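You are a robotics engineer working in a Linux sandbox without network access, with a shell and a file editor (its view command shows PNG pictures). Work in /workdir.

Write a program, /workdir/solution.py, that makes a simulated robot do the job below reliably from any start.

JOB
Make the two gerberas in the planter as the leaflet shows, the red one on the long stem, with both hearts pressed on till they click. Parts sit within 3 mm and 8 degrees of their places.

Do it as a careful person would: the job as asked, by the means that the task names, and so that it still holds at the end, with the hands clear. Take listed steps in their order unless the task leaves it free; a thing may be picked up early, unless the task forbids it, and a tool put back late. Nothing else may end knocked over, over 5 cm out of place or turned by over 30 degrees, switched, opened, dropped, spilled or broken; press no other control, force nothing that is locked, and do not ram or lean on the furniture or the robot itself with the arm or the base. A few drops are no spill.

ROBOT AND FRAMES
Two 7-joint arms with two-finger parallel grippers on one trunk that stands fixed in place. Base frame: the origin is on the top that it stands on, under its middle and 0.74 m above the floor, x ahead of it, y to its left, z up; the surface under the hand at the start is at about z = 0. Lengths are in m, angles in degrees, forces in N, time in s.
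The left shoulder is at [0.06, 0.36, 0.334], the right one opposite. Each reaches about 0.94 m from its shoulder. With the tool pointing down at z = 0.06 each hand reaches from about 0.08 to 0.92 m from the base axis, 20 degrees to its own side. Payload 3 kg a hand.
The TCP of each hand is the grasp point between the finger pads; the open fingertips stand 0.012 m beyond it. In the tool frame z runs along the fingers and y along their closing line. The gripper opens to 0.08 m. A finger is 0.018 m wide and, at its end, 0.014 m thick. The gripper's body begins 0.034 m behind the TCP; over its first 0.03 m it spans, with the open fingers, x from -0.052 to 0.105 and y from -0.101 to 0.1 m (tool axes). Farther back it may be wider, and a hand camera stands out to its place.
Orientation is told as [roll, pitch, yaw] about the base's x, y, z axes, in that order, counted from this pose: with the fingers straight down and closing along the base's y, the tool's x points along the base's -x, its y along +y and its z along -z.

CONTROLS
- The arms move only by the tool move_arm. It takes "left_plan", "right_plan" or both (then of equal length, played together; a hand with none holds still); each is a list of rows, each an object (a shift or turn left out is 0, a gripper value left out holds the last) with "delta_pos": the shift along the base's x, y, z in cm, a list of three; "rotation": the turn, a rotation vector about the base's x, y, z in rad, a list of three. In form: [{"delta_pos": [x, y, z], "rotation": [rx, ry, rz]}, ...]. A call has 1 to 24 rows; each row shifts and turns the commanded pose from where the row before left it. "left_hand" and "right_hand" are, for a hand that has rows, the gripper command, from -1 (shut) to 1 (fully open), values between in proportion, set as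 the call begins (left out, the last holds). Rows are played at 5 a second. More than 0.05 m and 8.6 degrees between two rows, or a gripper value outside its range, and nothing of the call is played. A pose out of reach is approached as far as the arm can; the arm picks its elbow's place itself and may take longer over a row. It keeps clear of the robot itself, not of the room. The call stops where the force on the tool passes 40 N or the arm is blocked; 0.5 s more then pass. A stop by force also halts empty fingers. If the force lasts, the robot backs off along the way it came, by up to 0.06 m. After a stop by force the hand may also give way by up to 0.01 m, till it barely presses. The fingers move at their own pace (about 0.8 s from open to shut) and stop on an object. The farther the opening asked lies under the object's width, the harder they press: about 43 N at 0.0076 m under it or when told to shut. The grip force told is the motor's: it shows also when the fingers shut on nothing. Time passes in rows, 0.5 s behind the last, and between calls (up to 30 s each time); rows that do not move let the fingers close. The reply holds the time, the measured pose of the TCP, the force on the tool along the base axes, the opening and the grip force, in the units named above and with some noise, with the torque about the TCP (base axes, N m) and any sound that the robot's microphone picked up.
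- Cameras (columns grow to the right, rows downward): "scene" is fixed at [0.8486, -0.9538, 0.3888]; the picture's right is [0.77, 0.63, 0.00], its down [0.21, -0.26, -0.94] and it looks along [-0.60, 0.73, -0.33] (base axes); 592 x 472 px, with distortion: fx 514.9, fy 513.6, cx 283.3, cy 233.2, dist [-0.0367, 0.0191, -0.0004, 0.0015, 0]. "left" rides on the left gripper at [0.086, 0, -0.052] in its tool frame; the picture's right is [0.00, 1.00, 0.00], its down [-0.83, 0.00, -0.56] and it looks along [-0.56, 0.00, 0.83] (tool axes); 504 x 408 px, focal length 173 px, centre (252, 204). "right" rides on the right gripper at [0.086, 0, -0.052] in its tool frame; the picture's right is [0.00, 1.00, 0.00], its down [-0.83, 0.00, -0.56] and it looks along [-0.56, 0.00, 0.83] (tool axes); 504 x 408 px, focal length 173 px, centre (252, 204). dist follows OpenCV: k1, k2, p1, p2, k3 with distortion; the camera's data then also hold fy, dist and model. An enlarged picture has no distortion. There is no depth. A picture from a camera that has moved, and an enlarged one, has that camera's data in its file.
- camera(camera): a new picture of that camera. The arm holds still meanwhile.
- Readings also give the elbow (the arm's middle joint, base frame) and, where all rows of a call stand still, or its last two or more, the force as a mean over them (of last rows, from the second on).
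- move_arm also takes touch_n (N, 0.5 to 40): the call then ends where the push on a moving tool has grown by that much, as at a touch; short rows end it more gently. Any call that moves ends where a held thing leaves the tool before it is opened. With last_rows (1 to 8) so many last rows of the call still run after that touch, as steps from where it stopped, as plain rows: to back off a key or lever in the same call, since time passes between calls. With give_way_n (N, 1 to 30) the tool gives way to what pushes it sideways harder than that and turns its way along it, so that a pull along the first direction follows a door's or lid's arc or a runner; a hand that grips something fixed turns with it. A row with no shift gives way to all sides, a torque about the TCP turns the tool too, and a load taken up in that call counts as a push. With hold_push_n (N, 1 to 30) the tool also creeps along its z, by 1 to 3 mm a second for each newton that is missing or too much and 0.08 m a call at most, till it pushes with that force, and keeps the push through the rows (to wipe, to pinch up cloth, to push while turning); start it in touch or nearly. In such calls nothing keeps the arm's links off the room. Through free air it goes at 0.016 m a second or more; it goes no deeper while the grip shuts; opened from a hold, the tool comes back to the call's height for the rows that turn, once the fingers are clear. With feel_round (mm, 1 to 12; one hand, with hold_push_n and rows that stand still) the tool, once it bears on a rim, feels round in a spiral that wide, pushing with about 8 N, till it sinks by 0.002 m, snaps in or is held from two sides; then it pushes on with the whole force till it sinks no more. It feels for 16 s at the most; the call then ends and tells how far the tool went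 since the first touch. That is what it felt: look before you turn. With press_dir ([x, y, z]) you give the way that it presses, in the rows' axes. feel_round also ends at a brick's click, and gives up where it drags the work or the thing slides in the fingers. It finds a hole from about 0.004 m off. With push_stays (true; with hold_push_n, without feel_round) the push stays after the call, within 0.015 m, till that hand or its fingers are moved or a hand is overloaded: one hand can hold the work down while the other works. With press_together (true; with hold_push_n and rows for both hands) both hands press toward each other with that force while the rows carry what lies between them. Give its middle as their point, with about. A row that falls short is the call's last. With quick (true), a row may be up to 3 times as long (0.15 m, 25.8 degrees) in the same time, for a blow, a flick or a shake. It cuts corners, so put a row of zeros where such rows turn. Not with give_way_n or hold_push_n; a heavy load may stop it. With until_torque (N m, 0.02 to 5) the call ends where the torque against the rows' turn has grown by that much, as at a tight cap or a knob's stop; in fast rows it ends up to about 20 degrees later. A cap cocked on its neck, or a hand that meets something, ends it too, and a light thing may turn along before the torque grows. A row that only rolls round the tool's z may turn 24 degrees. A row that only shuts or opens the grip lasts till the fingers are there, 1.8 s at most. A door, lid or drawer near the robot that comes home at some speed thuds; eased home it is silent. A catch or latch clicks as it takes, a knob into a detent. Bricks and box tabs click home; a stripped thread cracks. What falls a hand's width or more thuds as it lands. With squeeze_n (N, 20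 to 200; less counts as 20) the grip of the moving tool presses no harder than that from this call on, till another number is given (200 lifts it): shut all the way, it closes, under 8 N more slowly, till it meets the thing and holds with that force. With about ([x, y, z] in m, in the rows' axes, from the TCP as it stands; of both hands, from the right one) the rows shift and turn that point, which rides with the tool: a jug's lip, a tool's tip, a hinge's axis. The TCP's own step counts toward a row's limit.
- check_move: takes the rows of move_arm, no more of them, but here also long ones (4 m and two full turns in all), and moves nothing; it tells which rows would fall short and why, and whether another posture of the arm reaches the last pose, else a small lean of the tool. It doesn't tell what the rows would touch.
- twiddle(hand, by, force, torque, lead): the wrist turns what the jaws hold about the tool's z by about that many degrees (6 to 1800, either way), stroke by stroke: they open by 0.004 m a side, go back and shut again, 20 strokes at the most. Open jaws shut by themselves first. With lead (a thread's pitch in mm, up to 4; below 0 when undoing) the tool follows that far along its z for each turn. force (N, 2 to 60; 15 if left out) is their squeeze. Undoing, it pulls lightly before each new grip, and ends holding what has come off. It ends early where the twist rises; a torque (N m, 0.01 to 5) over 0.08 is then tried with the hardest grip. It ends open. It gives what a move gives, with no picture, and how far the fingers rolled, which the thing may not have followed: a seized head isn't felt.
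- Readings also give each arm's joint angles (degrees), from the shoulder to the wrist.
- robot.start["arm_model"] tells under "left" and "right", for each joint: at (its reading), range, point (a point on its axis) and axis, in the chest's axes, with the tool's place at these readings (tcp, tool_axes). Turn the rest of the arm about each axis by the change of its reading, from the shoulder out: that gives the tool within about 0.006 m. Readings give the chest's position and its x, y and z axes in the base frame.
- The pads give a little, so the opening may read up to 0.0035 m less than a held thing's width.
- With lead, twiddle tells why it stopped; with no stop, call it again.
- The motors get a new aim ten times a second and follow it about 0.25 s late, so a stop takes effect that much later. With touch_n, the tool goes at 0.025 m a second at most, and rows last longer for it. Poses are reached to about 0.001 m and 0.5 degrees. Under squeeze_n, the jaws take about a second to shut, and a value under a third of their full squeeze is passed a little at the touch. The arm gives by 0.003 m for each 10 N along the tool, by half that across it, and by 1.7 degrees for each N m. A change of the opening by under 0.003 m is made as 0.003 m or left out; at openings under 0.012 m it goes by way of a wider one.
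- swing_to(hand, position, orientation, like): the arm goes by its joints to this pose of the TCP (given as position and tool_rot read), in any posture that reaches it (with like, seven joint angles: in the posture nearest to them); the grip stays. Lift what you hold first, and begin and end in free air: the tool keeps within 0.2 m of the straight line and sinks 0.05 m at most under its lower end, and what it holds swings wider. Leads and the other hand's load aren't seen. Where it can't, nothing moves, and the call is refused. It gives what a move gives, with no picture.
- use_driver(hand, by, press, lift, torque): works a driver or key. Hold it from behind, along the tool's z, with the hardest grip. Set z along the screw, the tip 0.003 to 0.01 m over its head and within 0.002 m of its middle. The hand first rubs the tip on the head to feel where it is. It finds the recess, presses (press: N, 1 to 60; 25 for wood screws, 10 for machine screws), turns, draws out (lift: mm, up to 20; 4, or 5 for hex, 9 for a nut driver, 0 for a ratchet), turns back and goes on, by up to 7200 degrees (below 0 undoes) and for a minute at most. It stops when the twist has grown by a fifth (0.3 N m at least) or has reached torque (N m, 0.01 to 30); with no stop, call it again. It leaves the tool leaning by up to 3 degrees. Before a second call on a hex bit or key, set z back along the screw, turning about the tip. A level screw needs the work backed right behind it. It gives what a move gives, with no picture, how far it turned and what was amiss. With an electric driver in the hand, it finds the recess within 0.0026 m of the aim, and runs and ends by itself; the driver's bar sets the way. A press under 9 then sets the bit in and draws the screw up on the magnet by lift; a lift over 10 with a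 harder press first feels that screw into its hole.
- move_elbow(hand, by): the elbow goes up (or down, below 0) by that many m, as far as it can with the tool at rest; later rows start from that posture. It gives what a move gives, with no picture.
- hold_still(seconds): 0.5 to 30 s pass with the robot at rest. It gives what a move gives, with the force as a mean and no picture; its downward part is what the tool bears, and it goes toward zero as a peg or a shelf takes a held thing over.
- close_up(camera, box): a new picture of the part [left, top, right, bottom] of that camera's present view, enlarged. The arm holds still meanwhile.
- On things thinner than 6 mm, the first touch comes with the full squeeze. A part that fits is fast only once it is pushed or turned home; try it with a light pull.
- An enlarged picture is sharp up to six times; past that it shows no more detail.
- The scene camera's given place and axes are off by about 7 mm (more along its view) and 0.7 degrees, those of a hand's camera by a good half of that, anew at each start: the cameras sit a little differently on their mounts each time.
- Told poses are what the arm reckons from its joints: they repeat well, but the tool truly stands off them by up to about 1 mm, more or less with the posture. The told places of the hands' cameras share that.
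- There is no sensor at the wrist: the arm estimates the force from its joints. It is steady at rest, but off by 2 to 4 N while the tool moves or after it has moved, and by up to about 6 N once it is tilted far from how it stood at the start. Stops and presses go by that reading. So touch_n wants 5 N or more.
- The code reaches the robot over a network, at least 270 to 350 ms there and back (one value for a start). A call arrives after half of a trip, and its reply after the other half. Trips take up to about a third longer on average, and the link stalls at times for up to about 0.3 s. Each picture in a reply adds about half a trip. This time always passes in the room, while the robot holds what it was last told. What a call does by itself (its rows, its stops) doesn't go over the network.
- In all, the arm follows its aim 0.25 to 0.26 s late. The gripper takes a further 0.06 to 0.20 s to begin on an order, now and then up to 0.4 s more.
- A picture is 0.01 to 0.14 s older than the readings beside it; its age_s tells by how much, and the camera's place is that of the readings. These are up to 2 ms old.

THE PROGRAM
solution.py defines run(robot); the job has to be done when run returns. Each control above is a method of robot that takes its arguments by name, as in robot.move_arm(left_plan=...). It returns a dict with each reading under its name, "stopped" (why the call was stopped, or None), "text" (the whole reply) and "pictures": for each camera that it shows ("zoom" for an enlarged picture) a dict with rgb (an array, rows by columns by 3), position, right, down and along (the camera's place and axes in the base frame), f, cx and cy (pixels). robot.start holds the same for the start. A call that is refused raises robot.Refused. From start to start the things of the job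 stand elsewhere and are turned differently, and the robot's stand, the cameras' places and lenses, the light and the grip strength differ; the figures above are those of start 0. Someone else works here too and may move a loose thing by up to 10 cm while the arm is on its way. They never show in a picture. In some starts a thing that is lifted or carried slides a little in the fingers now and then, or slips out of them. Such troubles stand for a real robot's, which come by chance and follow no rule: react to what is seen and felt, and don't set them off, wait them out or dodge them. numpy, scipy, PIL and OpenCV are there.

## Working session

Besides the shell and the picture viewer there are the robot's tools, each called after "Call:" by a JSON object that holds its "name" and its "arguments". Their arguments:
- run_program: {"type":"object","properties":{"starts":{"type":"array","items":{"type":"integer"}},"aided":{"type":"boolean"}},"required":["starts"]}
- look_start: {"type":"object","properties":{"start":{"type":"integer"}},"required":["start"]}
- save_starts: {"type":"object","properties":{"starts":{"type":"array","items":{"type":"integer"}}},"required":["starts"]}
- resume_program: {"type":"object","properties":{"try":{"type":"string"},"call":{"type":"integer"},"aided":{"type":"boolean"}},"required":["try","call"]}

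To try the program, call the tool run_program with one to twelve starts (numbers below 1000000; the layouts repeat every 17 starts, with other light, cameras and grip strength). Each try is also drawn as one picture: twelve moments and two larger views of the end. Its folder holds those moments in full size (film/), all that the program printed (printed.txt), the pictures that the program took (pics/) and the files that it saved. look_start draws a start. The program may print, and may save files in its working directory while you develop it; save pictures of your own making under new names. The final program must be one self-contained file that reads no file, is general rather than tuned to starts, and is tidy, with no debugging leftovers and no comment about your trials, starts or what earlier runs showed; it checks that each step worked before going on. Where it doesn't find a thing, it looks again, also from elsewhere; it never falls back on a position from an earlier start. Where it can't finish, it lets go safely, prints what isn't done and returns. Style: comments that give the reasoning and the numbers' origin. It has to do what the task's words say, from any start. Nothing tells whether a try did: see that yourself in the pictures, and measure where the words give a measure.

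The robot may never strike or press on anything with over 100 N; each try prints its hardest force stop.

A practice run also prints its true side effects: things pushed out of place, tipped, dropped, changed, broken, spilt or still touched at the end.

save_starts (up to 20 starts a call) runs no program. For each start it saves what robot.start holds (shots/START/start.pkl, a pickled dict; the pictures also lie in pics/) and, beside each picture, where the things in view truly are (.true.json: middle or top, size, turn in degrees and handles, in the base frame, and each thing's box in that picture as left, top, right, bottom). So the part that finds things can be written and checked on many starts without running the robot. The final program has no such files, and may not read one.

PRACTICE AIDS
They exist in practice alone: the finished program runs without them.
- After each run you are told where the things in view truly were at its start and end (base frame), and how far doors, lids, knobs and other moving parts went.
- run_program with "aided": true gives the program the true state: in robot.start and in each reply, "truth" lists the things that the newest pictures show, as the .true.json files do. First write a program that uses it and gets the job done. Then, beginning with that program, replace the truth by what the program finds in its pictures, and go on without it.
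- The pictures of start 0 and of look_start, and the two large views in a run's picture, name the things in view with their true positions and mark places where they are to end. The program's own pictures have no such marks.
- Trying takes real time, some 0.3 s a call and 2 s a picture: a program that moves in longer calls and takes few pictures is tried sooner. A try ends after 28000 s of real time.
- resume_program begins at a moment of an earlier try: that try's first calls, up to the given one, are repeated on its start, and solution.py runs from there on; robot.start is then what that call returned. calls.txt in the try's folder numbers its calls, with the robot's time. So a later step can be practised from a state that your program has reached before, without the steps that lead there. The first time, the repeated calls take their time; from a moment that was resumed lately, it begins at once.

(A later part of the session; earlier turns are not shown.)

```bash
cd /workdir && cat src/f_job.py | head -520
```

```text
# ---------------------------------------------------------------- routes

# held: where the part is to lie in the tool's axes. direct: whether it can then go straight to its flower.
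Grasp = namedtuple("Grasp", "worth hand held direct")
NO_WAY = -0.1           # a grasp is worth about its gap, and less than this only if there is no posture for it

PLACING_PITCHES = (0, 0.25, 0.5)            # a lowered camera would see the held part too flat
FETCHING_PITCHES = PLACING_PITCHES + (-0.18, -0.35, 0.68, 0.85)     # beyond these the hand meets the table

# A part that lies askew, or up on the planter, can also be taken with the tool leaning more.
LEANS = FETCHING_PITCHES + (-0.5, -0.65, -0.8, -0.95, 1.05, 1.25)
SHAFT_PITCHES = (-1.57, -1.75, -1.35, -2.05, -1.05, 1.57, 1.75, 1.35)       # for a lying stem, the best first


def camera_side(axes):
    return np.cross(UP, axes[..., 1])


def wrong_way(held):
    """Whether a part is held so that no pitch of the tool sets it on its foot."""
    return abs(upright_pitch(held)) > (1 if held.kind in STEMS else np.pi / 2)


def pick_route(part, held, under=()):
    """First look, way in and grip; and a second look from where the camera is nearly above the part."""
    camera = np.linalg.norm(np.cross(CAMERA - held.point, held.axis))
    opening = min(held.width + 0.014 + 2 * abs(held.point[1]), JAWS)

    def places(axes):
        grip = part.point - axes @ held.point
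        # A stem has to leave its hole, and a ring its pin, along the axis; both reach higher than 9 cm.
        away = part.axis if part.axis[2] > 0.7 and part.point[2] > 0.09 else -axes[..., 2]
        if held.width < JAWS:
            return [grip + distance * away for distance in (0.1, 0.06, 0.03, 0)]
        # The jaws come down where the ring is narrower than they are, and slide on to it.
        off = grip - part.point
        off = 0.014 * unit(off - part.axis * dot(off, part.axis)[..., None])
        return [grip + off + distance * away for distance in (0.1, 0.05, 0)] + [grip]

    def aside(axes):
        return places(axes)[-1] + 0.04 * UP - (camera - 0.025) * camera_side(axes)

    def near_edge(axes):
        return part.point - min(part.kind.height - 0.002, 0.02) * UP + part.kind.width / 2 * camera_side(axes)

    # However the part lies, the hand has to come from above and keep its fingertips off the table.
    axes = tipped(part.axis) @ tool_axes(YAWS, upright_pitch(held))
    tips = places(axes)[-1][:, 2] + 0.012 * axes[:, 2, 2] - abs(axes[:, 2, :2]) @ [0.009, opening / 2 + 0.014]
    # The part may lie close to others without harm, as it only rises from among them.
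    load = [(x, y, z, radius - 0.02) for x, y, z, radius in held.balls() if part.kind not in STEMS]
    scene = dict(load=load, skip=[part, *under], opening=opening)
    looks = (aside, near_edge) if part.stands() else ()
    return Route(axes[(axes[:, 2, 2] < -0.3) & (tips > 0.001)], places, scene, *looks)


def laying_route(held, spot):
    """The way down to a spot of the table, with the part as nearly upright as may be; or else lying flat."""
    pitch = upright_pitch(held)
    if held.kind in STEMS or wrong_way(held):
        pitch -= np.sign(pitch) * (np.pi / 2 if held.kind in STEMS else np.pi)
    pitch = np.clip(pitch, min(FETCHING_PITCHES), max(FETCHING_PITCHES))
    up = tool_axes(0, pitch)[2]
    lowest = min(held.point @ up, held.foot() @ up - held.kind.radius * np.linalg.norm(np.cross(held.axis, up)))

    def places(axes):
        return [spot - level(axes @ held.middle()) + (height - lowest) * UP for height in (0.08, 0.01, 0)]

    return Route(tool_axes(YAWS, pitch), places, dict(load=held.balls(), opening=min(held.width + 0.014, JAWS)))


def passing_route(part, held, distances):
    """The way of either hand to a part that is passed from one to the other in free air."""
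    def places(axes):
        return [part.point - axes @ held.point - distance * axes[..., 2] for distance in distances]

    return Route(tipped(part.axis) @ tool_axes(YAWS[::6], upright_pitch(held)), places, dict(opening=JAWS))


def place_route(held, mouth, depth, skip):
    """First look, way down and seat for a held part whose foot goes in at the mouth; and a second look."""
    camera = CAMERA - held.foot()
    above, beside = camera @ held.axis, np.linalg.norm(np.cross(camera, held.axis))

    def past_the_part(axes, height, least):
        back = ((held.kind.radius + 0.012) * (height + above) - beside * height) / above
        return mouth - axes @ held.foot() + height * UP - max(back, least) * camera_side(axes)

    def places(axes):
        first = past_the_part(axes, 0.04 if held.kind in STEMS else 0.09, 0)
        return [first] + [mouth - axes @ held.foot() + height * UP for height in (0.06, 0.01, -depth)]

    def aside(axes):
        return past_the_part(axes, 0.03, beside - 0.025)

    scene = dict(load=held.balls(), skip=skip, opening=held.kind.width + 0.012)
    return Route(tool_axes(YAWS, upright_pitch(held)), places, scene, aside)


def ease(room, hand, route):
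    """The gap with which a hand can follow a route; beyond 2 cm it makes no difference."""
    return min(max([way.gap for way in postures(room, hand, route)], default=-1), 0.02)


# ---------------------------------------------------------------- the two arms at the table

class Bench:
    """Getting about, and knowing where things are."""

    def __init__(self, robot):
        readings = {key: value for key, value in robot.start.items() if key.startswith(("left_", "right_"))}
        left, right = self.hands = [Hand(robot, name, readings) for name in ("left", "right")]
        left.other, right.other = right, left
        self.room = Room()
        self.flowers = ([], [])     # the parts fitted, from the stem up: yellow flower, red flower
        self.sockets = None
        self.table = None           # an outline within which there surely is table
        self.resting = set()
        self.charts = []            # the last views from above
        self.lost_at = None         # where the working hand was when something last went missing

    def fitted(self):
        return self.flowers[0] + self.flowers[1]

    def loose(self, kind=None):
        return [part for part in self.room.parts if part not in self.fitted() and kind in (None, part.kind)]

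    def wanted(self, kind):
        """How many parts of a kind must be lying about."""
        used = self.fitted() + [hand.held for hand in self.hands if hand.held]
        return sum(step.count(kind) for step in STEPS) - sum(part.kind is kind for part in used)

    def on_table(self, places):
        """How far places lie within the table's sure outline."""
        return np.array([cv2.pointPolygonTest(self.table, (x, y), True) for x, y, _ in places])

    def follow(self, hand, goals):
        """Swing to the first of some postures that has a free way; where the arm strays from it, find a new one."""
        for goal in goals:
            for _ in range(6):
                way = joint_path(self.room, hand, goal, load=hand.load())
                if way is None:
                    break
                self.resting.discard(hand)
                if hand.swing(way):
                    return True
        return False

    def retreats(self, hand):
        """Postures above the flowers in which an arm leaves the other one room to turn."""
        q = high_stations(hand.arm, [hand.q[6]])
        return q[~in_its_sweep(hand, q) & (gaps(self.room, hand, q, load=hand.load(), other_q=hand.other.q) > AMPLE)]

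    def withdraw(self, hand):
        if hand not in self.resting and in_its_sweep(hand, hand.q):
            q = self.retreats(hand)
            self.follow(hand, q[np.argsort(np.linalg.norm(q - hand.q, axis=1))][:3])

    def stand_back(self, hand):
        """Take a laden hand out of the other one's view of the planter; 0.15 m bares all that it can have been moved.
        The hand stays low and over the table, as its part may drop."""
        q = self.retreats(hand)
        (balls, radii, link), tcp = hand.arm.balls(q), hand.arm.frames(q)[6][0]
        off = to_rod(balls, self.room.planter[0], hand.other.tcp + hand.other.axes @ CAMERA, 0) - radii
        worth = np.minimum(off[:, link >= 2].min(-1), 0.15) + np.minimum(self.on_table(tcp), 0.05) - 0.2 * tcp[:, 2]
        self.follow(hand, q[np.argsort(-worth)][:3])

    def rest(self, hand, keep_clear):
        """Have an arm wait where it leaves the other one these postures."""
        best = max([gap for _, gap in rest_postures(self.room, hand, keep_clear)[:1]], default=0)
        if hand not in self.resting or arms_apart(hand, hand.q, keep_clear).min() < min(best, 0.045) - 0.005:
            self.withdraw(hand.other)
            if self.follow(hand, [q for q, _ in rest_postures(self.room, hand, keep_clear)[:4]]):
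                self.resting.add(hand)
        return hand in self.resting

    def travel(self, hand, q):
        """Bring a hand to the first of some postures, with the other arm out of the way of them all."""
        for _ in range(2):
            if self.rest(hand.other, q) and self.follow(hand, q[:1]):
                return
            self.rest(hand, hand.other.q[None])
        raise Trouble(f"no free way for the {hand.name} arm")

    def approach(self, hand, route):
        """Go to a route's first place in the best posture. Returns the tool's axes."""
        for _ in range(6):
            way = next(iter(postures(self.room, hand, route)), None)
            if way is None:
                break
            hand.bound_for = route.places(way.axes)[-1], way.axes
            try:
                self.travel(hand, way.q)
                if hand.can_go(*route.places(way.axes)[1:]):
                    return way.axes
            except Slipped:
                raise
            except Trouble as trouble:
                print(trouble)
            hand.shun()
        raise Trouble(f"the {hand.name} hand has no room there")

    # ------------------------------------------------------------ looking round

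    def survey(self):
        """Find the leaflet, which tells where the wall is; then all the rest; then set the cameras up."""
        views = {hand: [hand.seen_through(hand.lens)] for hand in self.hands}
        pairs = []
        for spin, lift in ((0, 0.1), (1.0, 0.08), (-2.0, -0.08)):
            for hand in self.hands:
                if spin:
                    hand.go(hand.tcp, turn(2, spin) @ hand.axes, wary=True)
                    views[hand].append(hand.look())
                hand.go(hand.tcp + lift * (UP + 0.5 * unit(level(hand.arm.shoulder - hand.tcp))))
                views[hand].append(hand.look())
                pairs.append(views[hand][-2:])
            self.room.leaflet = find_leaflet(pairs)
            if self.room.leaflet:
                break
        else:
            raise Trouble("the leaflet was not found")
        # Until the things are found, keep above the tallest of them.
        self.room.floor = LONG_STEM.height + 0.02
        for _ in range(3):
            overviews = self.take_stock()
            self.room.floor = 0.0
            for hand in [hand for hand in self.hands if not hand.calibrated]:
                try:
                    self.calibrate(hand)
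                except Trouble as trouble:
                    print(trouble)
                # Once its camera is set up, the pictures that a hand has taken place everything to about 2 mm.
                for view in views[hand] + [view for seer, view in overviews if seer is hand]:
                    view.eye, view.axes = hand.seated(view.eye, view.axes)
            if all(hand.calibrated for hand in self.hands):
                break
        pairs += [(views[hand][-1], view) for hand, view in overviews]
        self.room.leaflet = find_leaflet(pairs) or self.room.leaflet
        self.sockets = self.room.planter = self.room.block = None
        self.read([view for _, view in overviews], [Part(part.kind, part.point, sure=False) for part in self.loose()])
        if self.sockets is None:
            self.take_stock()
        # Nothing has fallen yet, so every part faces up.
        for part in self.room.parts:
            part.sure = True
        middle, back, half = self.room.leaflet
        self.table = cv2.convexHull(np.float32([place[:2] for place in (
            [part.point for part in self.room.parts] + [hand.arm.shoulder for hand in self.hands]
            + [middle + side * half * np.cross(UP, back) for side in (-1, 1)])]))

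    def take_stock(self):
        """Look down from high above, from more and more places until nothing is missing."""
        self.lost_at = min((hand.tcp for hand in self.hands), key=lambda tcp: tcp[2])
        places, overviews, before = GRID[::10, ::10].reshape(-1, 3), [], self.loose()
        places = places[work_area(self.room, places) & (places[:, 0] > 0) & (abs(places[:, 1]) < 0.65)]
        for inward in (0.7, 0.1, 1.3):
            for hand in self.hands:
                self.withdraw(hand)
            free = [hand for hand in self.hands if not hand.held]
            for hand in free:
                side = np.sign(hand.arm.shoulder[1])
                goals = [held_high(-side * (inward + more)) for more in (0, 0.2, -0.2, 0.5, -0.5)]
                if self.follow(hand, [q for q in goals if gaps(self.room, hand, q, other_q=hand.other.q) > AMPLE]):
                    self.resting.add(hand)
                if hand.other.held:
                    self.stand_back(hand.other)
            overviews += [(hand, hand.look_closely(places)) for hand in free if hand in self.resting]
            if overviews and self.read([view for _, view in overviews], before):
                break
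        if self.sockets is None:
            raise Trouble("the planter was not found")
        return overviews

    def read(self, views, before):
        """Place all things by some views, given the parts that lay about before. Tells whether all were found."""
        room, before = self.room, list(before)
        self.charts = charts = [Chart(view, room) for view in views]
        complete = self.find_planter(charts)
        if self.sockets is None:
            return False
        room.parts = self.fitted()
        for chart in charts:
            chart.cover(box_corners(room.planter, PLANTER + [0.008, 0.008, 0]))
        block = find_box(charts, "wood", 0.02, BLOCK[:2], room.block)
        if block:
            room.block = (block[0] + BLOCK[2] * UP, block[1])
            room.parts += find_stems(charts, room.block, [kind for kind in STEMS if self.wanted(kind)])
            for chart in charts:
                chart.cover(box_corners(room.block, BLOCK + [0.008, 0.008, 0]))
        if self.table is not None:
            # A part is moved by 0.1 m at most, or falls near the hand; what shows farther off is something else.
            near = apart(GRID, self.lost_at) < FALL
            for old in before:
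                near |= apart(GRID, old.point) < 0.16
            for chart in charts:
                chart.free &= near
        # Large rings come before small ones, for which a half hidden one could be taken.
        for kind in KINDS[2:]:
            for chart in charts:
                for part in room.parts:
                    chart.cover(part.corners())
            room.parts += find_discs(charts, kind, self.wanted(kind))
        complete &= room.block is not None and all(len(self.loose(kind)) == self.wanted(kind) for kind in KINDS)
        # From above, a ring that is upside down looks the same; what was known of it holds only if it has not moved.
        # A stem that lies across its hole may seem to stand in it, so a doubt about it holds as well.
        for part in self.loose():
            alike = [(apart(old.middle(), part.middle()), old) for old in before if old.kind is part.kind]
            same = [old for off, old in alike if old.sure and off < 0.006]
            part.sure = part.kind in STEMS and all(old.sure or off > 0.012 for off, old in alike)
            if same:
                room.parts[room.parts.index(part)] = same[0]
                before.remove(same[0])
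        for old in before:
            if len(self.loose(old.kind)) < self.wanted(old.kind):
                room.parts.append(Part(old.kind, old.point, old.axis, sure=False))
        return complete

    def find_planter(self, charts):
        """Place the sockets and the flowers in them: by the felt, or by the large rings once these hide it."""
        heads = [(flower[2], find_discs(charts, flower[2].kind, 1, flower[2].foot()[2]))
                 for flower in self.flowers if len(flower) > 2]
        if heads:
            shifts = [level(found[0].point - ring.point) for ring, found in heads if found]
            if not shifts:
                return False
            sockets = [self.sockets[0] + shifts[0], self.sockets[1] + shifts[-1]]
        else:
            box = find_box(charts, "green", PLANTER[2], FELT, self.room.planter)
            if box is None:
                return False
            # The planter is the same from both sides; seen from the robot, the red flower is to be on the left.
            to_red = np.cross(UP, box[0]) if self.sockets is None else self.sockets[1] - self.sockets[0]
            half = SOCKET_PITCH / 2 * heading(box[1]) * np.sign(heading(box[1]) @ to_red)
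            sockets = [box[0] + side * half + PLANTER[2] * UP for side in (-1, 1)]
        # What has been measured from close by is better than this, unless the planter has moved.
        if self.sockets is None or apart(np.array(sockets), self.sockets).max() > 0.008:
            for socket, flower in zip(sockets, self.flowers):
                for part in flower:
                    part.point = level(socket) + part.point[2] * UP
            x, y, _ = sockets[1] - sockets[0]
            self.sockets, self.room.planter = sockets, (np.mean(sockets, axis=0), np.arctan2(y, x))
        return True

    def calibrate(self, hand):
        """Find how the camera sits on the hand (off by some 4 mm and 0.4 degrees), from views of a hub.

        Turning the wrist shows the shift; views from several places with the same turn show the tilt."""
        def stations(ring, lift):
            offsets = ((0, 0, -0.23), (0.05, 0.06, -0.15), (0, 0, -0.07), (-0.07, 0, -0.07), (-0.04, -0.06, -0.15))
            return Route(tool_axes(YAWS), lambda axes: [ring.point + axes @ offset + lift * UP for offset in offsets],
                         dict(opening=JAWS))

        # Any hub will do that faces up: on the table, or else on a flower.
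        rings = [part for part in self.room.parts if part.kind not in STEMS + (HEART,)
                 and not any(part in flower[:-1] for flower in self.flowers)]
        options = [(way.worth - 0.15 * lift - 0.05 * (ring not in self.loose()), way, ring, lift)
                   for ring in rings for lift in (0, 0.05, 0.11)
                   for way in postures(self.room, hand, stations(ring, lift))[:1]]
        if not options:
            raise Trouble(f"no ring for setting up the {hand.name} camera")
        _, way, ring, lift = max(options, key=lambda option: option[0])
        hand.shunned.append(hand.arm.frames(way.q[-1])[6])
        rolls = np.tile(way.q[0], (24, 1))
        rolls[:, 6] = np.linspace(hand.arm.low[6] + 0.1, hand.arm.high[6] - 0.1, 24)
        rolls = rolls[gaps(self.room, hand, rolls, opening=JAWS) > 0.02]
        rolls = [rolls[np.argmax(np.cos(rolls[:, 6] - way.q[0, 6] - by))] for by in (2.1, -2.1) if len(rolls)]
        sightings = []
        for k, q in enumerate(rolls + list(way.q)):
            if k <= len(rolls):
                self.travel(hand, np.vstack([q, way.q]))
            else:
                hand.go(hand.arm.frames(q)[6][0])
            view = hand.look_at(ring.point, 0.04)
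            # Along its view the camera may be three times as far off, and the hub then looks too large or too small.
            places = ring.point + np.linspace(-0.016, 0.016, 9)[:, None] * unit(ring.point - view.eye)
            ray, match = max((HUB_OUTLINE.sight(view, place, UP, 0.025) for place in places), key=lambda seen: seen[1])
            if match < 0.4:
                raise Lost(f"the {ring.kind.name} is not where it was")
            sightings.append((view.eye, view.axes, ray @ view.axes))

        def misses(x):
            seat = Rotation.from_rotvec(x[3:6]).as_matrix()
            return np.ravel([np.cross(axes @ seat @ ray, x[6:] - eye - axes @ x[:3]) for eye, axes, ray in sightings])

        def misfit(x):
            # The scales are the doubts: of a sighting, of the seat as the robot's data give it, of the arm's height.
            return np.r_[misses(x) / 0.0002, x[:3] / [0.003, 0.003, 0.006], x[3:6] / 0.005,
                         (x[8] - ring.point[2]) / 0.0005]

        fit = least_squares(misfit, np.r_[np.zeros(6), ring.point], x_scale=0.001)
        if abs(misses(fit.x)).max() > 0.0007:
            raise Lost(f"the views for setting up the {hand.name} camera disagree")
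        hand.mount, hand.calibrated, hand.shunned = fit.x[:6], True, []

    def measure(self, hand, route, axes, outline, point, name):
        """Where a thing is, from the route's first look and, if there is room, from the second."""
        aside = route.aside(axes)
        q, free = hand.arm.track(hand.q, np.linspace(hand.tcp, aside, 4) - hand.tcp)
        gap = gaps(self.room, hand, q, other_q=hand.other.q, low=True, **route.scene).min()
        clear = free.min() > PLAY and gap > 0.008
        eyes, rays, height = [], [], point[2]
        for reach in (0.015, 0.004):
            view = hand.look_at(point, reach + 0.025)
            ray, match = outline.sight(view, point, UP, reach)
            if match < 0.35:
                raise Lost(f"the {name} is not where it was")
            eyes, rays = eyes + [view.eye], rays + [ray]
            point, miss = meeting_point(eyes, rays, height, 0.0007)
            if len(rays) == 2 or not clear or not hand.can_go(aside):
                break
            hand.go(aside, wary=True)
        # The tool's readings alone make them miss by up to 0.9 mm.
        if miss > 0.0012:
            raise Lost(f"two views of the {name} disagree")
        return point

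    def viewpoints(self, hand, place):
        """Three postures from which the camera sees a place plainly and from well apart, and what they are worth."""
        def station(out, above):
            offset = [out, 0, -above] - CAMERA
            return Route(tool_axes(YAWS[::3]), lambda axes: [place + axes @ offset], dict(opening=JAWS))

        ways = [way for offset in ((0.13, 0.25), (0.2, 0.22), (0.15, 0.35), (0.03, 0.33))
                for way in postures(self.room, hand, station(*offset))]
        if not ways:
            return 0, []
        eyes = np.array([hand.arm.frames(way.q[0])[6][0] + way.axes @ CAMERA for way in ways])
        patch = place + 0.005 * UP + 0.015 * circle(5)
        lines = patch[:, None] + (eyes[:, None] - patch)[:, :, None] * np.linspace(0.02, 0.7, 50)[:, None]
        plain = (self.room.distance(lines).min(-1) > 0.002).mean(-1)
        worth, sights, chosen = 1 + plain + 15 * np.array([way.worth for way in ways]), unit(eyes - place), []
        for _ in range(3):
            best = worth.argmax()
            chosen.append((worth[best], ways[best].q))
            worth = worth * np.minimum(np.linalg.norm(sights - sights[best], axis=1) / 0.7, 1)
        return sum(worth for worth, _ in chosen), [q for _, q in chosen]

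    def look_round(self, place, reach):
        """Enlarged views of all within reach of a place, from three sides."""
        options = {hand: self.viewpoints(hand, place) for hand in self.hands}
        hand = max(self.hands, key=lambda hand: options[hand][0] + 0.1 * (hand not in self.resting) + hand.calibrated)
        stations, views = options[hand][1], []
        hand.grip(JAWS)
        for q in sorted(stations, key=lambda q: q[0, 6]):
            try:
                self.travel(hand, q)
                views.append(hand.look_at(place, reach))
            except Trouble as trouble:
                print(trouble)
        return views

    def examine(self, kind, place):
        """Find how a part lies near a place, if it is there; one that shows far out or faintly gets a second look."""
        for reach in (0.05, 0.015):
            views = self.look_round(place, reach + max(kind.radius, kind.height / 2))
            if len(views) < 2:
                return
            score, part = Search(views, kind, self.room).best(place, reach)
            if score < 0.9:
                return
            if score > 1.3 and apart(part.middle(), place) < 0.03:
                break
            place = part.middle()
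        # Green on green, a part on the felt has only its edges and its pattern to show.
        if score > (0.9 if kind.colour == "green" and self.room.ground(place) == PLANTER[2] else 1.15):
            self.room.parts.append(part)

    def account_for_parts(self):
        """Look closely at the parts that have moved, and for those that are missing."""
        for part in self.loose():
            if not part.sure:
                self.room.parts.remove(part)
                self.examine(part.kind, part.middle())
        for kind in KINDS:
            if len(self.loose(kind)) < self.wanted(kind):
                for place in hiding_places(self.charts, kind, self.room, self.lost_at):
                    if len(self.loose(kind)) < self.wanted(kind):
                        self.examine(kind, place)
            if len(self.loose(kind)) < self.wanted(kind):
                raise Impasse(f"the {kind.name} was not found")


# ---------------------------------------------------------------- the job

class Job(Bench):
    """Taking the parts and fitting them."""

    def __init__(self, robot):
        super().__init__(robot)
        self.holes = {}             # where each stem stood in the block
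        self.handy = []             # loose parts that can stay where they are while the flowers grow
        self.undone = []

    def destination(self, kind, flower, room):
        """Where a part's foot goes in, how deep, and what it is meant to touch there."""
        if kind in STEMS:
            return self.sockets[flower], SOCKET_DEPTH, [room.planter]
        tip = self.sockets[flower] + (STEMS[flower].height - SOCKET_DEPTH) * UP
        rings = [step[flower] for step in STEPS].index(kind) - 1
        own = [part for part in room.parts if apart(part.point, tip) < 0.01]
        if self.flowers[flower]:
            tip = self.flowers[flower][0].point
        return tip, PIN - rings * SEPAL.height, own

    def in_bloom(self):
        """The room as it will be with both flowers standing."""
        room = self.room.without(self.fitted() + self.loose(SHORT_STEM) + self.loose(LONG_STEM))
        for socket, stem in zip(self.sockets, STEMS):
            tip = socket + (stem.height - SOCKET_DEPTH) * UP
            room.parts += [Part(stem, tip), Part(LARGE_RED, tip - 0.019 * UP), Part(SMALL_RED, tip - 0.008 * UP)]
        return room

    def supports(self, part):
        """The planter or the block, if a part lies on top of it; for a fitted part, what it is fitted to."""
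        for flower in self.flowers:
            if part in flower:
                return flower + [self.room.planter] * (part.kind in STEMS)
        return [box for box in (self.room.planter, self.room.block) if box and part.middle()[2] > box[0][2]
                and part.kind not in STEMS and abs(part.axis[2]) > 0.97]
```

```bash
cd /workdir && sed -n 520,969p src/f_job.py
```

```text
                and part.kind not in STEMS and abs(part.axis[2]) > 0.97]

    def choose(self, room, part, flower=None):
        """The best grasp with which the part goes straight to its flower; else one to fetch it to a better place."""
        direct, fetch, placing = [], [], []
        for shift in (0, 0.021, -0.021):
            for pitch in FETCHING_PITCHES:
                for hand in self.hands:
                    # An upright tool grips best, and a hand that is at work already saves a change of arms.
                    cost = 0.008 * abs(pitch) + 0.15 * abs(shift) + 0.0005 * (hand in self.resting)
                    held = as_gripped(part.kind, pitch, shift)
                    taking = ease(room, hand, pick_route(part, held))
                    fetch.append(Grasp(taking - cost, hand, held, False))
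                    if flower is not None and pitch in PLACING_PITCHES and not shift:
                        fitting = ease(room, hand, place_route(held, *self.destination(part.kind, flower, room)))
                        direct.append(Grasp(min(taking, fitting) - cost, hand, held, True))
                        placing.append(fitting - cost)
                if max(grasp.worth for grasp in direct or fetch) > 0.018 - 0.008 * abs(pitch):
                    break
            if part.kind in STEMS or max(grasp.worth for grasp in fetch) > 0.012:
                break
        if part.kind not in STEMS and max(grasp.worth for grasp in fetch) < 0.004:
            fetch += [Grasp(ease(room, hand, pick_route(part, held)) - 0.005, hand, held, False)
                      for held in by_the_corners(part.kind) for hand in self.hands]
        best, fetch = (max(grasps, key=lambda grasp: grasp.worth) for grasps in (direct or fetch, fetch))
        return best if part.kind in STEMS or best.worth > min(fetch.worth, max(placing, default=1)) - 0.005 else fetch

    def choose_fallen(self, room, part):
        """The best grasp for a part that lies anyhow. The less the tool leans, the surer its grip;
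        and a part that is taken from its top needn't be turned over."""
        kind = part.kind
        if kind not in STEMS:
            grips = [(0.003 * abs(lean) + cost, grip(kind, lean))
                     for lean in LEANS for cost, grip in ((0, by_the_hub), (0.002, upside_down))]
        else:
            grips = [(0.0003 * rank + 0.01 * (share - 0.5), by_the_shaft(kind, pitch, share))
                     for rank, pitch in enumerate(SHAFT_PITCHES) for share in (0.5, 0.7, 0.9)]
            grips += [(0.003 * abs(pitch), as_gripped(kind, pitch)) for pitch in FETCHING_PITCHES if part.axis[2] > 0.7]
        routes = [(cost, held, pick_route(part, held, self.supports(part))) for cost, held in grips]
        return max((Grasp(min(ease(room, hand, route), 0.01) - cost, hand, held, False)
                    for cost, held, route in routes for hand in self.hands), key=lambda grasp: grasp.worth)

    def pick(self, part, grasp):
        hand, kind, route = grasp.hand, part.kind, pick_route(part, grasp.held, self.supports(part))
        if not hand.calibrated:
            self.calibrate(hand)
        hand.grip(route.scene["opening"])
        axes = self.approach(hand, route)
        # A fallen part has just been measured from three sides, and is taken as it was found.
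        if part.stands():
            try:
                part.point = self.measure(hand, route, axes, outline_of(kind), part.point, kind.name)
            except Lost:
                part.sure = False
                raise
        first, _, near, grip = route.places(axes)
        try:
            hand.go(near, axes, wary=True)
            # The fingertips may just meet the petals, so the last 2 mm are a slow move of their own.
            hand.go(grip + 0.002 * unit(near - grip), wary=True)
            hand.settle(grip)
            self.close_on(hand, part, grasp.held.width)
        except Trouble as trouble:
            part.sure = False
            hand.grip(route.scene["opening"])
            hand.go(hand.tcp + first - grip)
            raise Lost(str(trouble)) from None
        for parts in (self.room.parts, *self.flowers):
            if part in parts:
                parts.remove(part)
        if kind in STEMS and part.stands():
            self.holes[kind] = level(part.point) + BLOCK[2] * UP
        hand.go(first)
        if kind in STEMS and not wrong_way(hand.held):
            hand.remeasure()

    @staticmethod
    def close_on(hand, part, width):
        """Close the fingers on a part, watching how it shifts. Where that can't be seen, it counts as held askew."""
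        held = Part(part.kind, (part.point - hand.tcp) @ hand.axes, part.axis @ hand.axes)
        before = hand.sighted(held, held.axis) if part.stands() else None
        hand.grip(0)
        if hand.opening < 0.75 * width - 0.002:
            raise Trouble(f"the fingers missed the {part.kind.name}")
        # Seen this flat, an outline's small errors count for more; they drop out of the part's later shifts.
        hand.bias = held.point - (before or held).point
        held.point[1], held.width = 0, hand.opening
        after = before and np.linalg.norm(hand.bias) < 0.004 and hand.holds(width) and hand.sighted(held, held.axis)
        if after:
            held.point = after.point + hand.bias
        hand.held, hand.askew = held, not after

    def lower(self, hand, axes, mouth, depth):
        """Thread the held part and bring it to bear on its seat."""
        hand.go(mouth + 0.03 * UP - axes @ hand.held.foot(), axes)
        hand.remeasure()
        kind, foot = hand.held.kind, hand.held.foot()
        if abs(upright_pitch(hand.held) - np.arcsin(axes[2, 0])) > np.radians(2):
            raise Trouble(f"the {kind.name} has swung in the fingers")
        # The chamfers catch it from 1.9 mm off; where it lands on the rim, a step to each side is tried.
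        for along, beside in ((0, 0), (0.002, 0), (-0.002, 0), (0, 0.002), (0, -0.002)):
            hand.settle(mouth + 0.003 * UP + along * camera_side(hand.axes) + beside * hand.axes[:, 1], foot)
            # Heights are known to about 2 mm, and the arm gives by 2 mm under a few newtons.
            bears = hand.push(-(0.007 + depth) * UP, 7) or hand.push(-0.003 * UP, 7)
            short = hand.carried().foot()[2] - mouth[2] + depth
            if short < depth - 0.0035:
                break
            hand.rise(0.005)
        if bears and short < (HEART_TRAVEL + 0.0015 if kind is HEART else 0.004):
            return
        hand.rise(depth - short + 0.03)
        if not bears:
            raise Lost(f"there was nothing under the {kind.name}")
        hand.askew = True
        raise Trouble(f"the {kind.name} stopped {1000 * short:.0f} mm short of its seat")

    def press_home(self, hand, mouth):
        """Press the held heart down, in steps of some 7 N, until it clicks. That takes under 20 N."""
        start = hand.force[2]
        while not hand.clicked() and hand.force[2] - start < 26 and hand.strain[2] > -0.02:
            if hand.push(level(mouth - hand.carried().foot()) - 0.004 * UP, 15) and not hand.strain.any():
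                break
        hand.rise(0.0005)

    def thread(self, hand, flower, route):
        """Carry the held part to its flower and put it on its seat."""
        kind, fitted = hand.held.kind, self.flowers[flower]
        mouth, depth, _ = self.destination(kind, flower, self.room)
        axes = self.approach(hand, route)
        if kind in STEMS:
            mouth = self.sockets[flower] = self.measure(hand, route, axes, SOCKET_OUTLINE, mouth, "socket")
        else:
            mouth = fitted[0].point = self.measure(hand, route, axes, pin_outline(len(fitted) - 1), mouth, "stem's tip")
        self.lower(hand, axes, mouth, depth)
        if kind is HEART:
            self.press_home(hand, mouth)
        # The stem has 1 degree of play in its socket and stays as it is left, so it is set upright again.
        hand.go(hand.tcp + level(mouth - hand.carried().foot()))

    def shows(self, hand, part, flower):
        """Whether a flower looks as it should with this part on it. The ring below may pass for a missing one."""
        fitted = self.flowers[flower]
        tip, view = (fitted + [part])[0].point, hand.look_at(part.point, 0.035)
        outline, point = (HEART_OUTLINE, part.point) if part.kind is HEART else (pin_outline(len(fitted)), tip)
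        return outline.sight(view, point, UP, 0.005)[1] > 0.3

    def feel_for(self, hand, part, held):
        """Close the fingers where a part has its seat, and tell whether it is there. A heart is then pressed home."""
        grip, there = part.point + HEART_TRAVEL * (part.kind is HEART) * UP - hand.axes @ held.point, False
        hand.go(grip + 0.04 * UP)
        try:
            hand.go(grip, wary=True)
            hand.grip(0)
            there = hand.holds(part.kind.width)
            if there and part.kind is HEART:
                hand.held = held
                self.press_home(hand, part.point)
        except Trouble as trouble:
            print(trouble)
        hand.let_go(part.kind.width + 0.012)
        hand.rise(0.09)
        return there

    def place(self, hand, flower, route):
        """Fit the held part, and see that it sits. One that slips out over its flower may well drop on to its seat."""
        kind, held = hand.held.kind, as_gripped(hand.held.kind, upright_pitch(hand.held))
        hand.sounds, slipped = "", False
        try:
            self.thread(hand, flower, route)
        except Slipped as slip:
            if apart(hand.tcp, self.sockets[flower]) > 0.1:
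                raise
            print(slip)
            slipped = True
        hand.let_go(route.scene["opening"])
        hand.rise(0.09)
        mouth, depth, skip = self.destination(kind, flower, self.room)
        part = Part(kind, mouth + (kind.height - depth) * UP)
        if slipped:
            self.approach(hand, place_route(held, mouth, depth, skip))
        if not self.shows(hand, part, flower) or slipped and not self.feel_for(hand, part, held):
            raise Slipped(f"the {kind.name} is not on its seat")
        self.flowers[flower].append(part)
        self.room.parts.append(part)
        if kind is HEART and not hand.clicked():
            self.undone.append(f"no click was heard from the {COLOURS[flower]} flower's heart")
            self.feel_for(hand, part, held)
            if not hand.clicked():
                # The robot's guard may have cut the press short, so it is tried in another posture as well.
                hand.shun()
                self.approach(hand, place_route(held, mouth, depth, skip + [part]))
                self.feel_for(hand, part, held)
            if hand.clicked():
                self.undone.pop()

    def free_spot(self, hand):
        """A bare place on the table that this hand reaches, and from which its part can go straight to its flower."""
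        room, kind = self.in_bloom(), hand.held.kind
        flower = next(k for k in (0, 1) if kind in [step[k] for step in STEPS[len(self.flowers[k]):]])
        room.parts += self.loose(SHORT_STEM) + self.loose(LONG_STEM)
        grid = GRID[::17, ::17].reshape(-1, 3)
        grid = grid[self.on_table(grid) > 0.02]
        plinths = [to_plinth(grid, either.arm.shoulder) for either in self.hands]
        free = np.minimum.reduce([room.distance(grid + 0.01 * UP), *plinths])
        target = self.destination(kind, flower, room)
        placing = place_route(as_gripped(kind, 0), *target)
        placer = max(self.hands, key=lambda either: ease(room, either, placing) + 0.002 * (either is hand))
        # Room of more than 8 cm is no better; then the nearer place wins, unless the arms have to fold up tight there.
        worth = (np.minimum(free - kind.radius, 0.08) - 0.05 * (apart(grid, hand.tcp) + apart(grid, target[0]))
                 + 0.3 * np.minimum(grid[:, 0], 0.22))
        best, spot = SCANT, None
        for i in np.argsort(-worth):
            if best < 0.02 and free[i] > kind.radius + 0.015:
                gap = ease(room, placer, pick_route(Part(kind, grid[i] + kind.height * UP), as_gripped(kind, 0)))
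                if gap > best:
                    gap = min(gap, ease(self.room, hand, laying_route(hand.held, grid[i])))
                if gap > best:
                    best, spot = gap, grid[i]
        if spot is None:
            raise Trouble(f"no place to lay the {kind.name} down")
        return spot

    def lay_down(self, hand):
        """Put the held part on a free spot of the table."""
        kind, route = hand.held.kind, laying_route(hand.held, self.free_spot(hand))
        axes = self.approach(hand, route)
        first, near, _ = route.places(axes)
        hand.go(near, axes, wary=True)
        hand.push(-0.015 * UP, 6)
        hand.go(hand.tcp)
        part = hand.carried()
        if kind not in STEMS:
            part = Part(kind, level(part.middle()) + kind.height * UP)
        part.sure = kind not in STEMS and hand.carried().axis[2] > 0.98
        self.room.parts.append(part)
        hand.let_go(route.scene["opening"])
        hand.go(first)

    def meeting(self, giver, held):
        """Postures for the two hands, facing each other with their fingers crosswise, to pass a part; or None."""
        def fingerless(hand, q):
            middles, radii, link = hand.arm.balls(q)
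            return middles[link < 7], radii[link < 7]

        taker, best, found = giver.other, 0.012, None
        toward = unit(taker.arm.shoulder - giver.arm.shoulder)
        for x, z in ((0.4, 0.45), (0.3, 0.6), (0.3, 0.42), (0.42, 0.6), (0.22, 0.7), (0.33, 0.75), (0.2, 0.55)):
            for lean in ((0, 0, 0), (0, 0, 0.7), (0.6, 0, 0), (-0.6, 0, 0), (0, 0, -0.5), (0, 0, 1.7), (0, 0, -1.7)):
                part = Part(held.kind, (x, 0, z), unit(toward + lean))
                ours, theirs = (postures(self.room, hand, passing_route(part, grip, distances))
                                for hand, grip, distances in ((giver, giver.held, [0]), (taker, held, [0.1, 0.05, 0])))
                pairs = [(one, two) for one in ours for two in theirs
                         if abs(one.axes[:, 1] @ two.axes[:, 1]) < 0.1 or held.kind in STEMS]
                for one, two in sorted(pairs, key=lambda pair: -pair[0].worth - pair[1].worth)[:40]:
                    between = between_balls(*fingerless(giver, one.q[0]), *fingerless(taker, two.q[-1]))
                    gap = min(one.gap, two.gap, between.min())
                    if gap > best:
                        best, found = gap, (one, two)
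                if best > 0.025:
                    return found
        return found

    def hand_over(self, giver):
        """Pass a part that is held the wrong way up to the other hand, top first. Tells whether it could."""
        taker, kind = giver.other, giver.held.kind
        # The two arms' reckonings differ by up to 2 mm, so the part is taken like a fallen one.
        held = by_the_hub(kind, 0)
        # A giver that leans by over 40 degrees is in the way.
        ways = self.meeting(giver, held) if kind in STEMS or abs(upright_pitch(giver.held)) > 2.4 else None
        if ways is None:
            return False
        taker.grip(kind.width + 0.014)
        self.travel(giver, ways[0].q)
        axes = ways[1].axes
        giver.go(giver.arm.frames(ways[0].q[0])[6][0], ways[0].axes)
        if not self.follow(taker, ways[1].q[:1]):
            raise Trouble(f"no free way for the {taker.name} arm")
        grip = giver.carried().point - axes @ held.point
        try:
            taker.go(grip - 0.025 * axes[:, 2], axes)
            taker.go(grip, wary=True)
            taker.grip(0)
            if not taker.holds(kind.width):
                raise Trouble(f"the {taker.name} hand missed the {kind.name}")
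            giver.let_go(min(giver.held.width + 0.02, JAWS))
            taker.held, taker.askew = held, True
        finally:
            if not taker.held:
                taker.grip(kind.width + 0.014)
            taker.go(grip - (0.14 if kind in STEMS else 0.1) * axes[:, 2])
        return True

    def put_back(self, hand):
        """Stand the held stem in its hole in the block again. A hole that has been missed is not tried twice."""
        kind, hole = hand.held.kind, self.holes.pop(hand.held.kind)
        route = place_route(hand.held, hole, BLOCK[2], [self.room.block])
        self.lower(hand, self.approach(hand, route), hole, BLOCK[2])
        hand.go(hand.tcp + level(hole - hand.carried().foot()))
        self.room.parts.append(Part(kind, level(hole) + kind.height * UP))
        hand.let_go(route.scene["opening"])
        hand.rise(0.09)

    def set_aside(self, hand):
        """Be rid of a part that can't be fitted as it is held, so that it can be taken anew."""
        held = hand.held
        if wrong_way(held) and self.hand_over(hand):
            if held.kind in STEMS:
                hand.other.remeasure()
            else:
                self.lay_down(hand.other)
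        elif held.kind in self.holes and not wrong_way(held):
            self.put_back(hand)
        else:
            self.lay_down(hand)

    def in_the_way(self, part):
        """What has to be moved for a hand to get at a loose part, and a grasp for it; or None. That is a neighbour
        on the table, or else the first of the fewest fitted parts. A heart that has clicked stays on."""
        choose = self.choose if part.stands() else self.choose_fallen
        others = [other for other in self.loose() if other is not part and other.kind not in STEMS and other.stands()]
        for other in sorted(others, key=lambda other: apart(other.point, part.middle()))[:3]:
            if choose(self.room.without([other]), part).worth > SCANT:
                grasp = self.choose(self.room, other)
                if grasp.worth > NO_WAY:
                    return other, grasp
        tops = [[flower[k:] for k in range(len(flower) + 1)] if len(flower) < len(STEPS) else [[]]
                for flower in self.flowers]
        for off in sorted((yellow + red for yellow, red in product(*tops)), key=len)[1:]:
            if choose(self.room.without(off), part).worth > SCANT:
                top = off[-1]
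                grasps = [Grasp(ease(self.room, hand, pick_route(top, held, self.supports(top))) - 0.008 * pitch,
                                hand, held, False)
                          for pitch in PLACING_PITCHES for held in [as_gripped(top.kind, pitch)] for hand in self.hands]
                return top, max(grasps, key=lambda grasp: grasp.worth)
        return None

    def awkward(self):
        """A part that has to be moved before the work goes on, and a grasp for it; or None."""
        blocked = []
        # A fallen part may lie on others, so it comes first.
        for part in sorted(self.loose(), key=lambda part: -part.middle()[2]):
            if not part.stands():
                grasp = self.choose_fallen(self.room, part)
                if grasp.worth > NO_WAY:
                    return part, grasp
                blocked.append(part)
        # So do those that the standing flowers would make harder to get at.
        # With under 3 mm to spare a grasp may well fail, so there any chance is taken while it lasts.
        for part in self.loose():
            if part.kind not in STEMS and part.stands() and part not in self.handy:
                later = self.choose(self.in_bloom(), part).worth
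                if later < 0.008:
                    grasp = self.choose(self.room, part)
                    if grasp.worth > (later + 0.004 if later > 0.003 else NO_WAY):
                        return part, grasp
                (self.handy if later > NO_WAY else blocked).append(part)
        return next(filter(None, map(self.in_the_way, blocked)), None)

    def advance(self, kind, flower):
        """One move towards fitting the next part of a flower."""
        hand = next((hand for hand in self.hands if hand.held), None)
        if hand is None:
            self.account_for_parts()
            options = [(part, self.choose(self.room, part, flower)) for part in self.loose(kind) if part.stands()]
            best = max(options, key=lambda option: option[1].worth + 0.1 * option[1].direct, default=(None, None))
            part, grasp = self.awkward() or best
            if part is None:
                raise Impasse(f"the {kind.name} lies where no hand can take it")
            self.pick(part, grasp)
            hand = grasp.hand
            if not grasp.direct:
                return self.set_aside(hand)
        # Beyond these pitches the camera would see too little. A stem's lean can be measured, a ring's can't.
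        upright = (-0.3 if kind in STEMS else -0.1) < upright_pitch(hand.held) < 0.8
        if hand.held.kind is kind and upright and (kind in STEMS or not hand.askew):
            route = place_route(hand.held, *self.destination(kind, flower, self.room))
            if ease(self.room, hand, route) > 0:
                return self.place(hand, flower, route)
        self.set_aside(hand)

    def fit(self, count):
        """Keep at it until so many parts are fitted, looking round anew whenever something has got lost."""
        lost, troubles = False, []
        for _ in range(40):
            flower = int(len(self.flowers[1]) < len(self.flowers[0]))
            kind = STEPS[len(self.flowers[flower])][flower]
            try:
                if lost:
                    self.take_stock()
                lost = False
                self.advance(kind, flower)
            except Trouble as trouble:
                print(trouble)
                troubles.append(type(trouble))
                lost, self.handy = lost or isinstance(trouble, Lost), []
                # A slip is no fault of the posture.
                for hand in self.hands if not isinstance(trouble, Slipped) else ():
                    hand.shun()
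            if len(self.fitted()) == count:
                for hand in self.hands:
                    hand.shunned, hand.bound_for = [], None
                return
            if len(troubles) == 12 or troubles.count(Impasse) == 3:
                break
        raise Trouble(f"the {kind.name} could not be fitted")

    def work(self):
        self.survey()
        for count in range(2 * len(STEPS)):
            self.fit(count + 1)

    def leave(self):
        """Put down what is still held, and raise both arms clear of the work."""
        for hand in sorted(self.hands, key=lambda hand: not hand.held):
            try:
                if hand.held:
                    hand.shunned = []
                    self.set_aside(hand)
            except Trouble as trouble:
                print(trouble)
            try:
                if hand.held:
                    # With no better place, it is let go straight below, where it first touches.
                    hand.push(-hand.carried().foot()[2] * UP, 6)
                    hand.go(hand.tcp)
                    hand.let_go(0.05)
                    hand.rise(0.06)
                if self.room.leaflet:
                    self.rest(hand, hand.other.q[None])
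            except Trouble as trouble:
                print(trouble)

    def report(self):
        undone = list(self.undone)
        for flower, parts in enumerate(self.flowers):
            missing = [step[flower].name for step in STEPS[len(parts):]]
            if missing:
                undone.append(f"the {COLOURS[flower]} flower lacks its " + ", ".join(missing))
        print("Not done: " + "; ".join(undone) if undone else "Both gerberas are made.")


def run(robot):
    job = Job(robot)
    # Whatever ends the work, the hands still let go and clear off.
    for stage in (job.work, job.leave):
        try:
            stage()
        except Exception as trouble:
            print(trouble)
    job.report()
```

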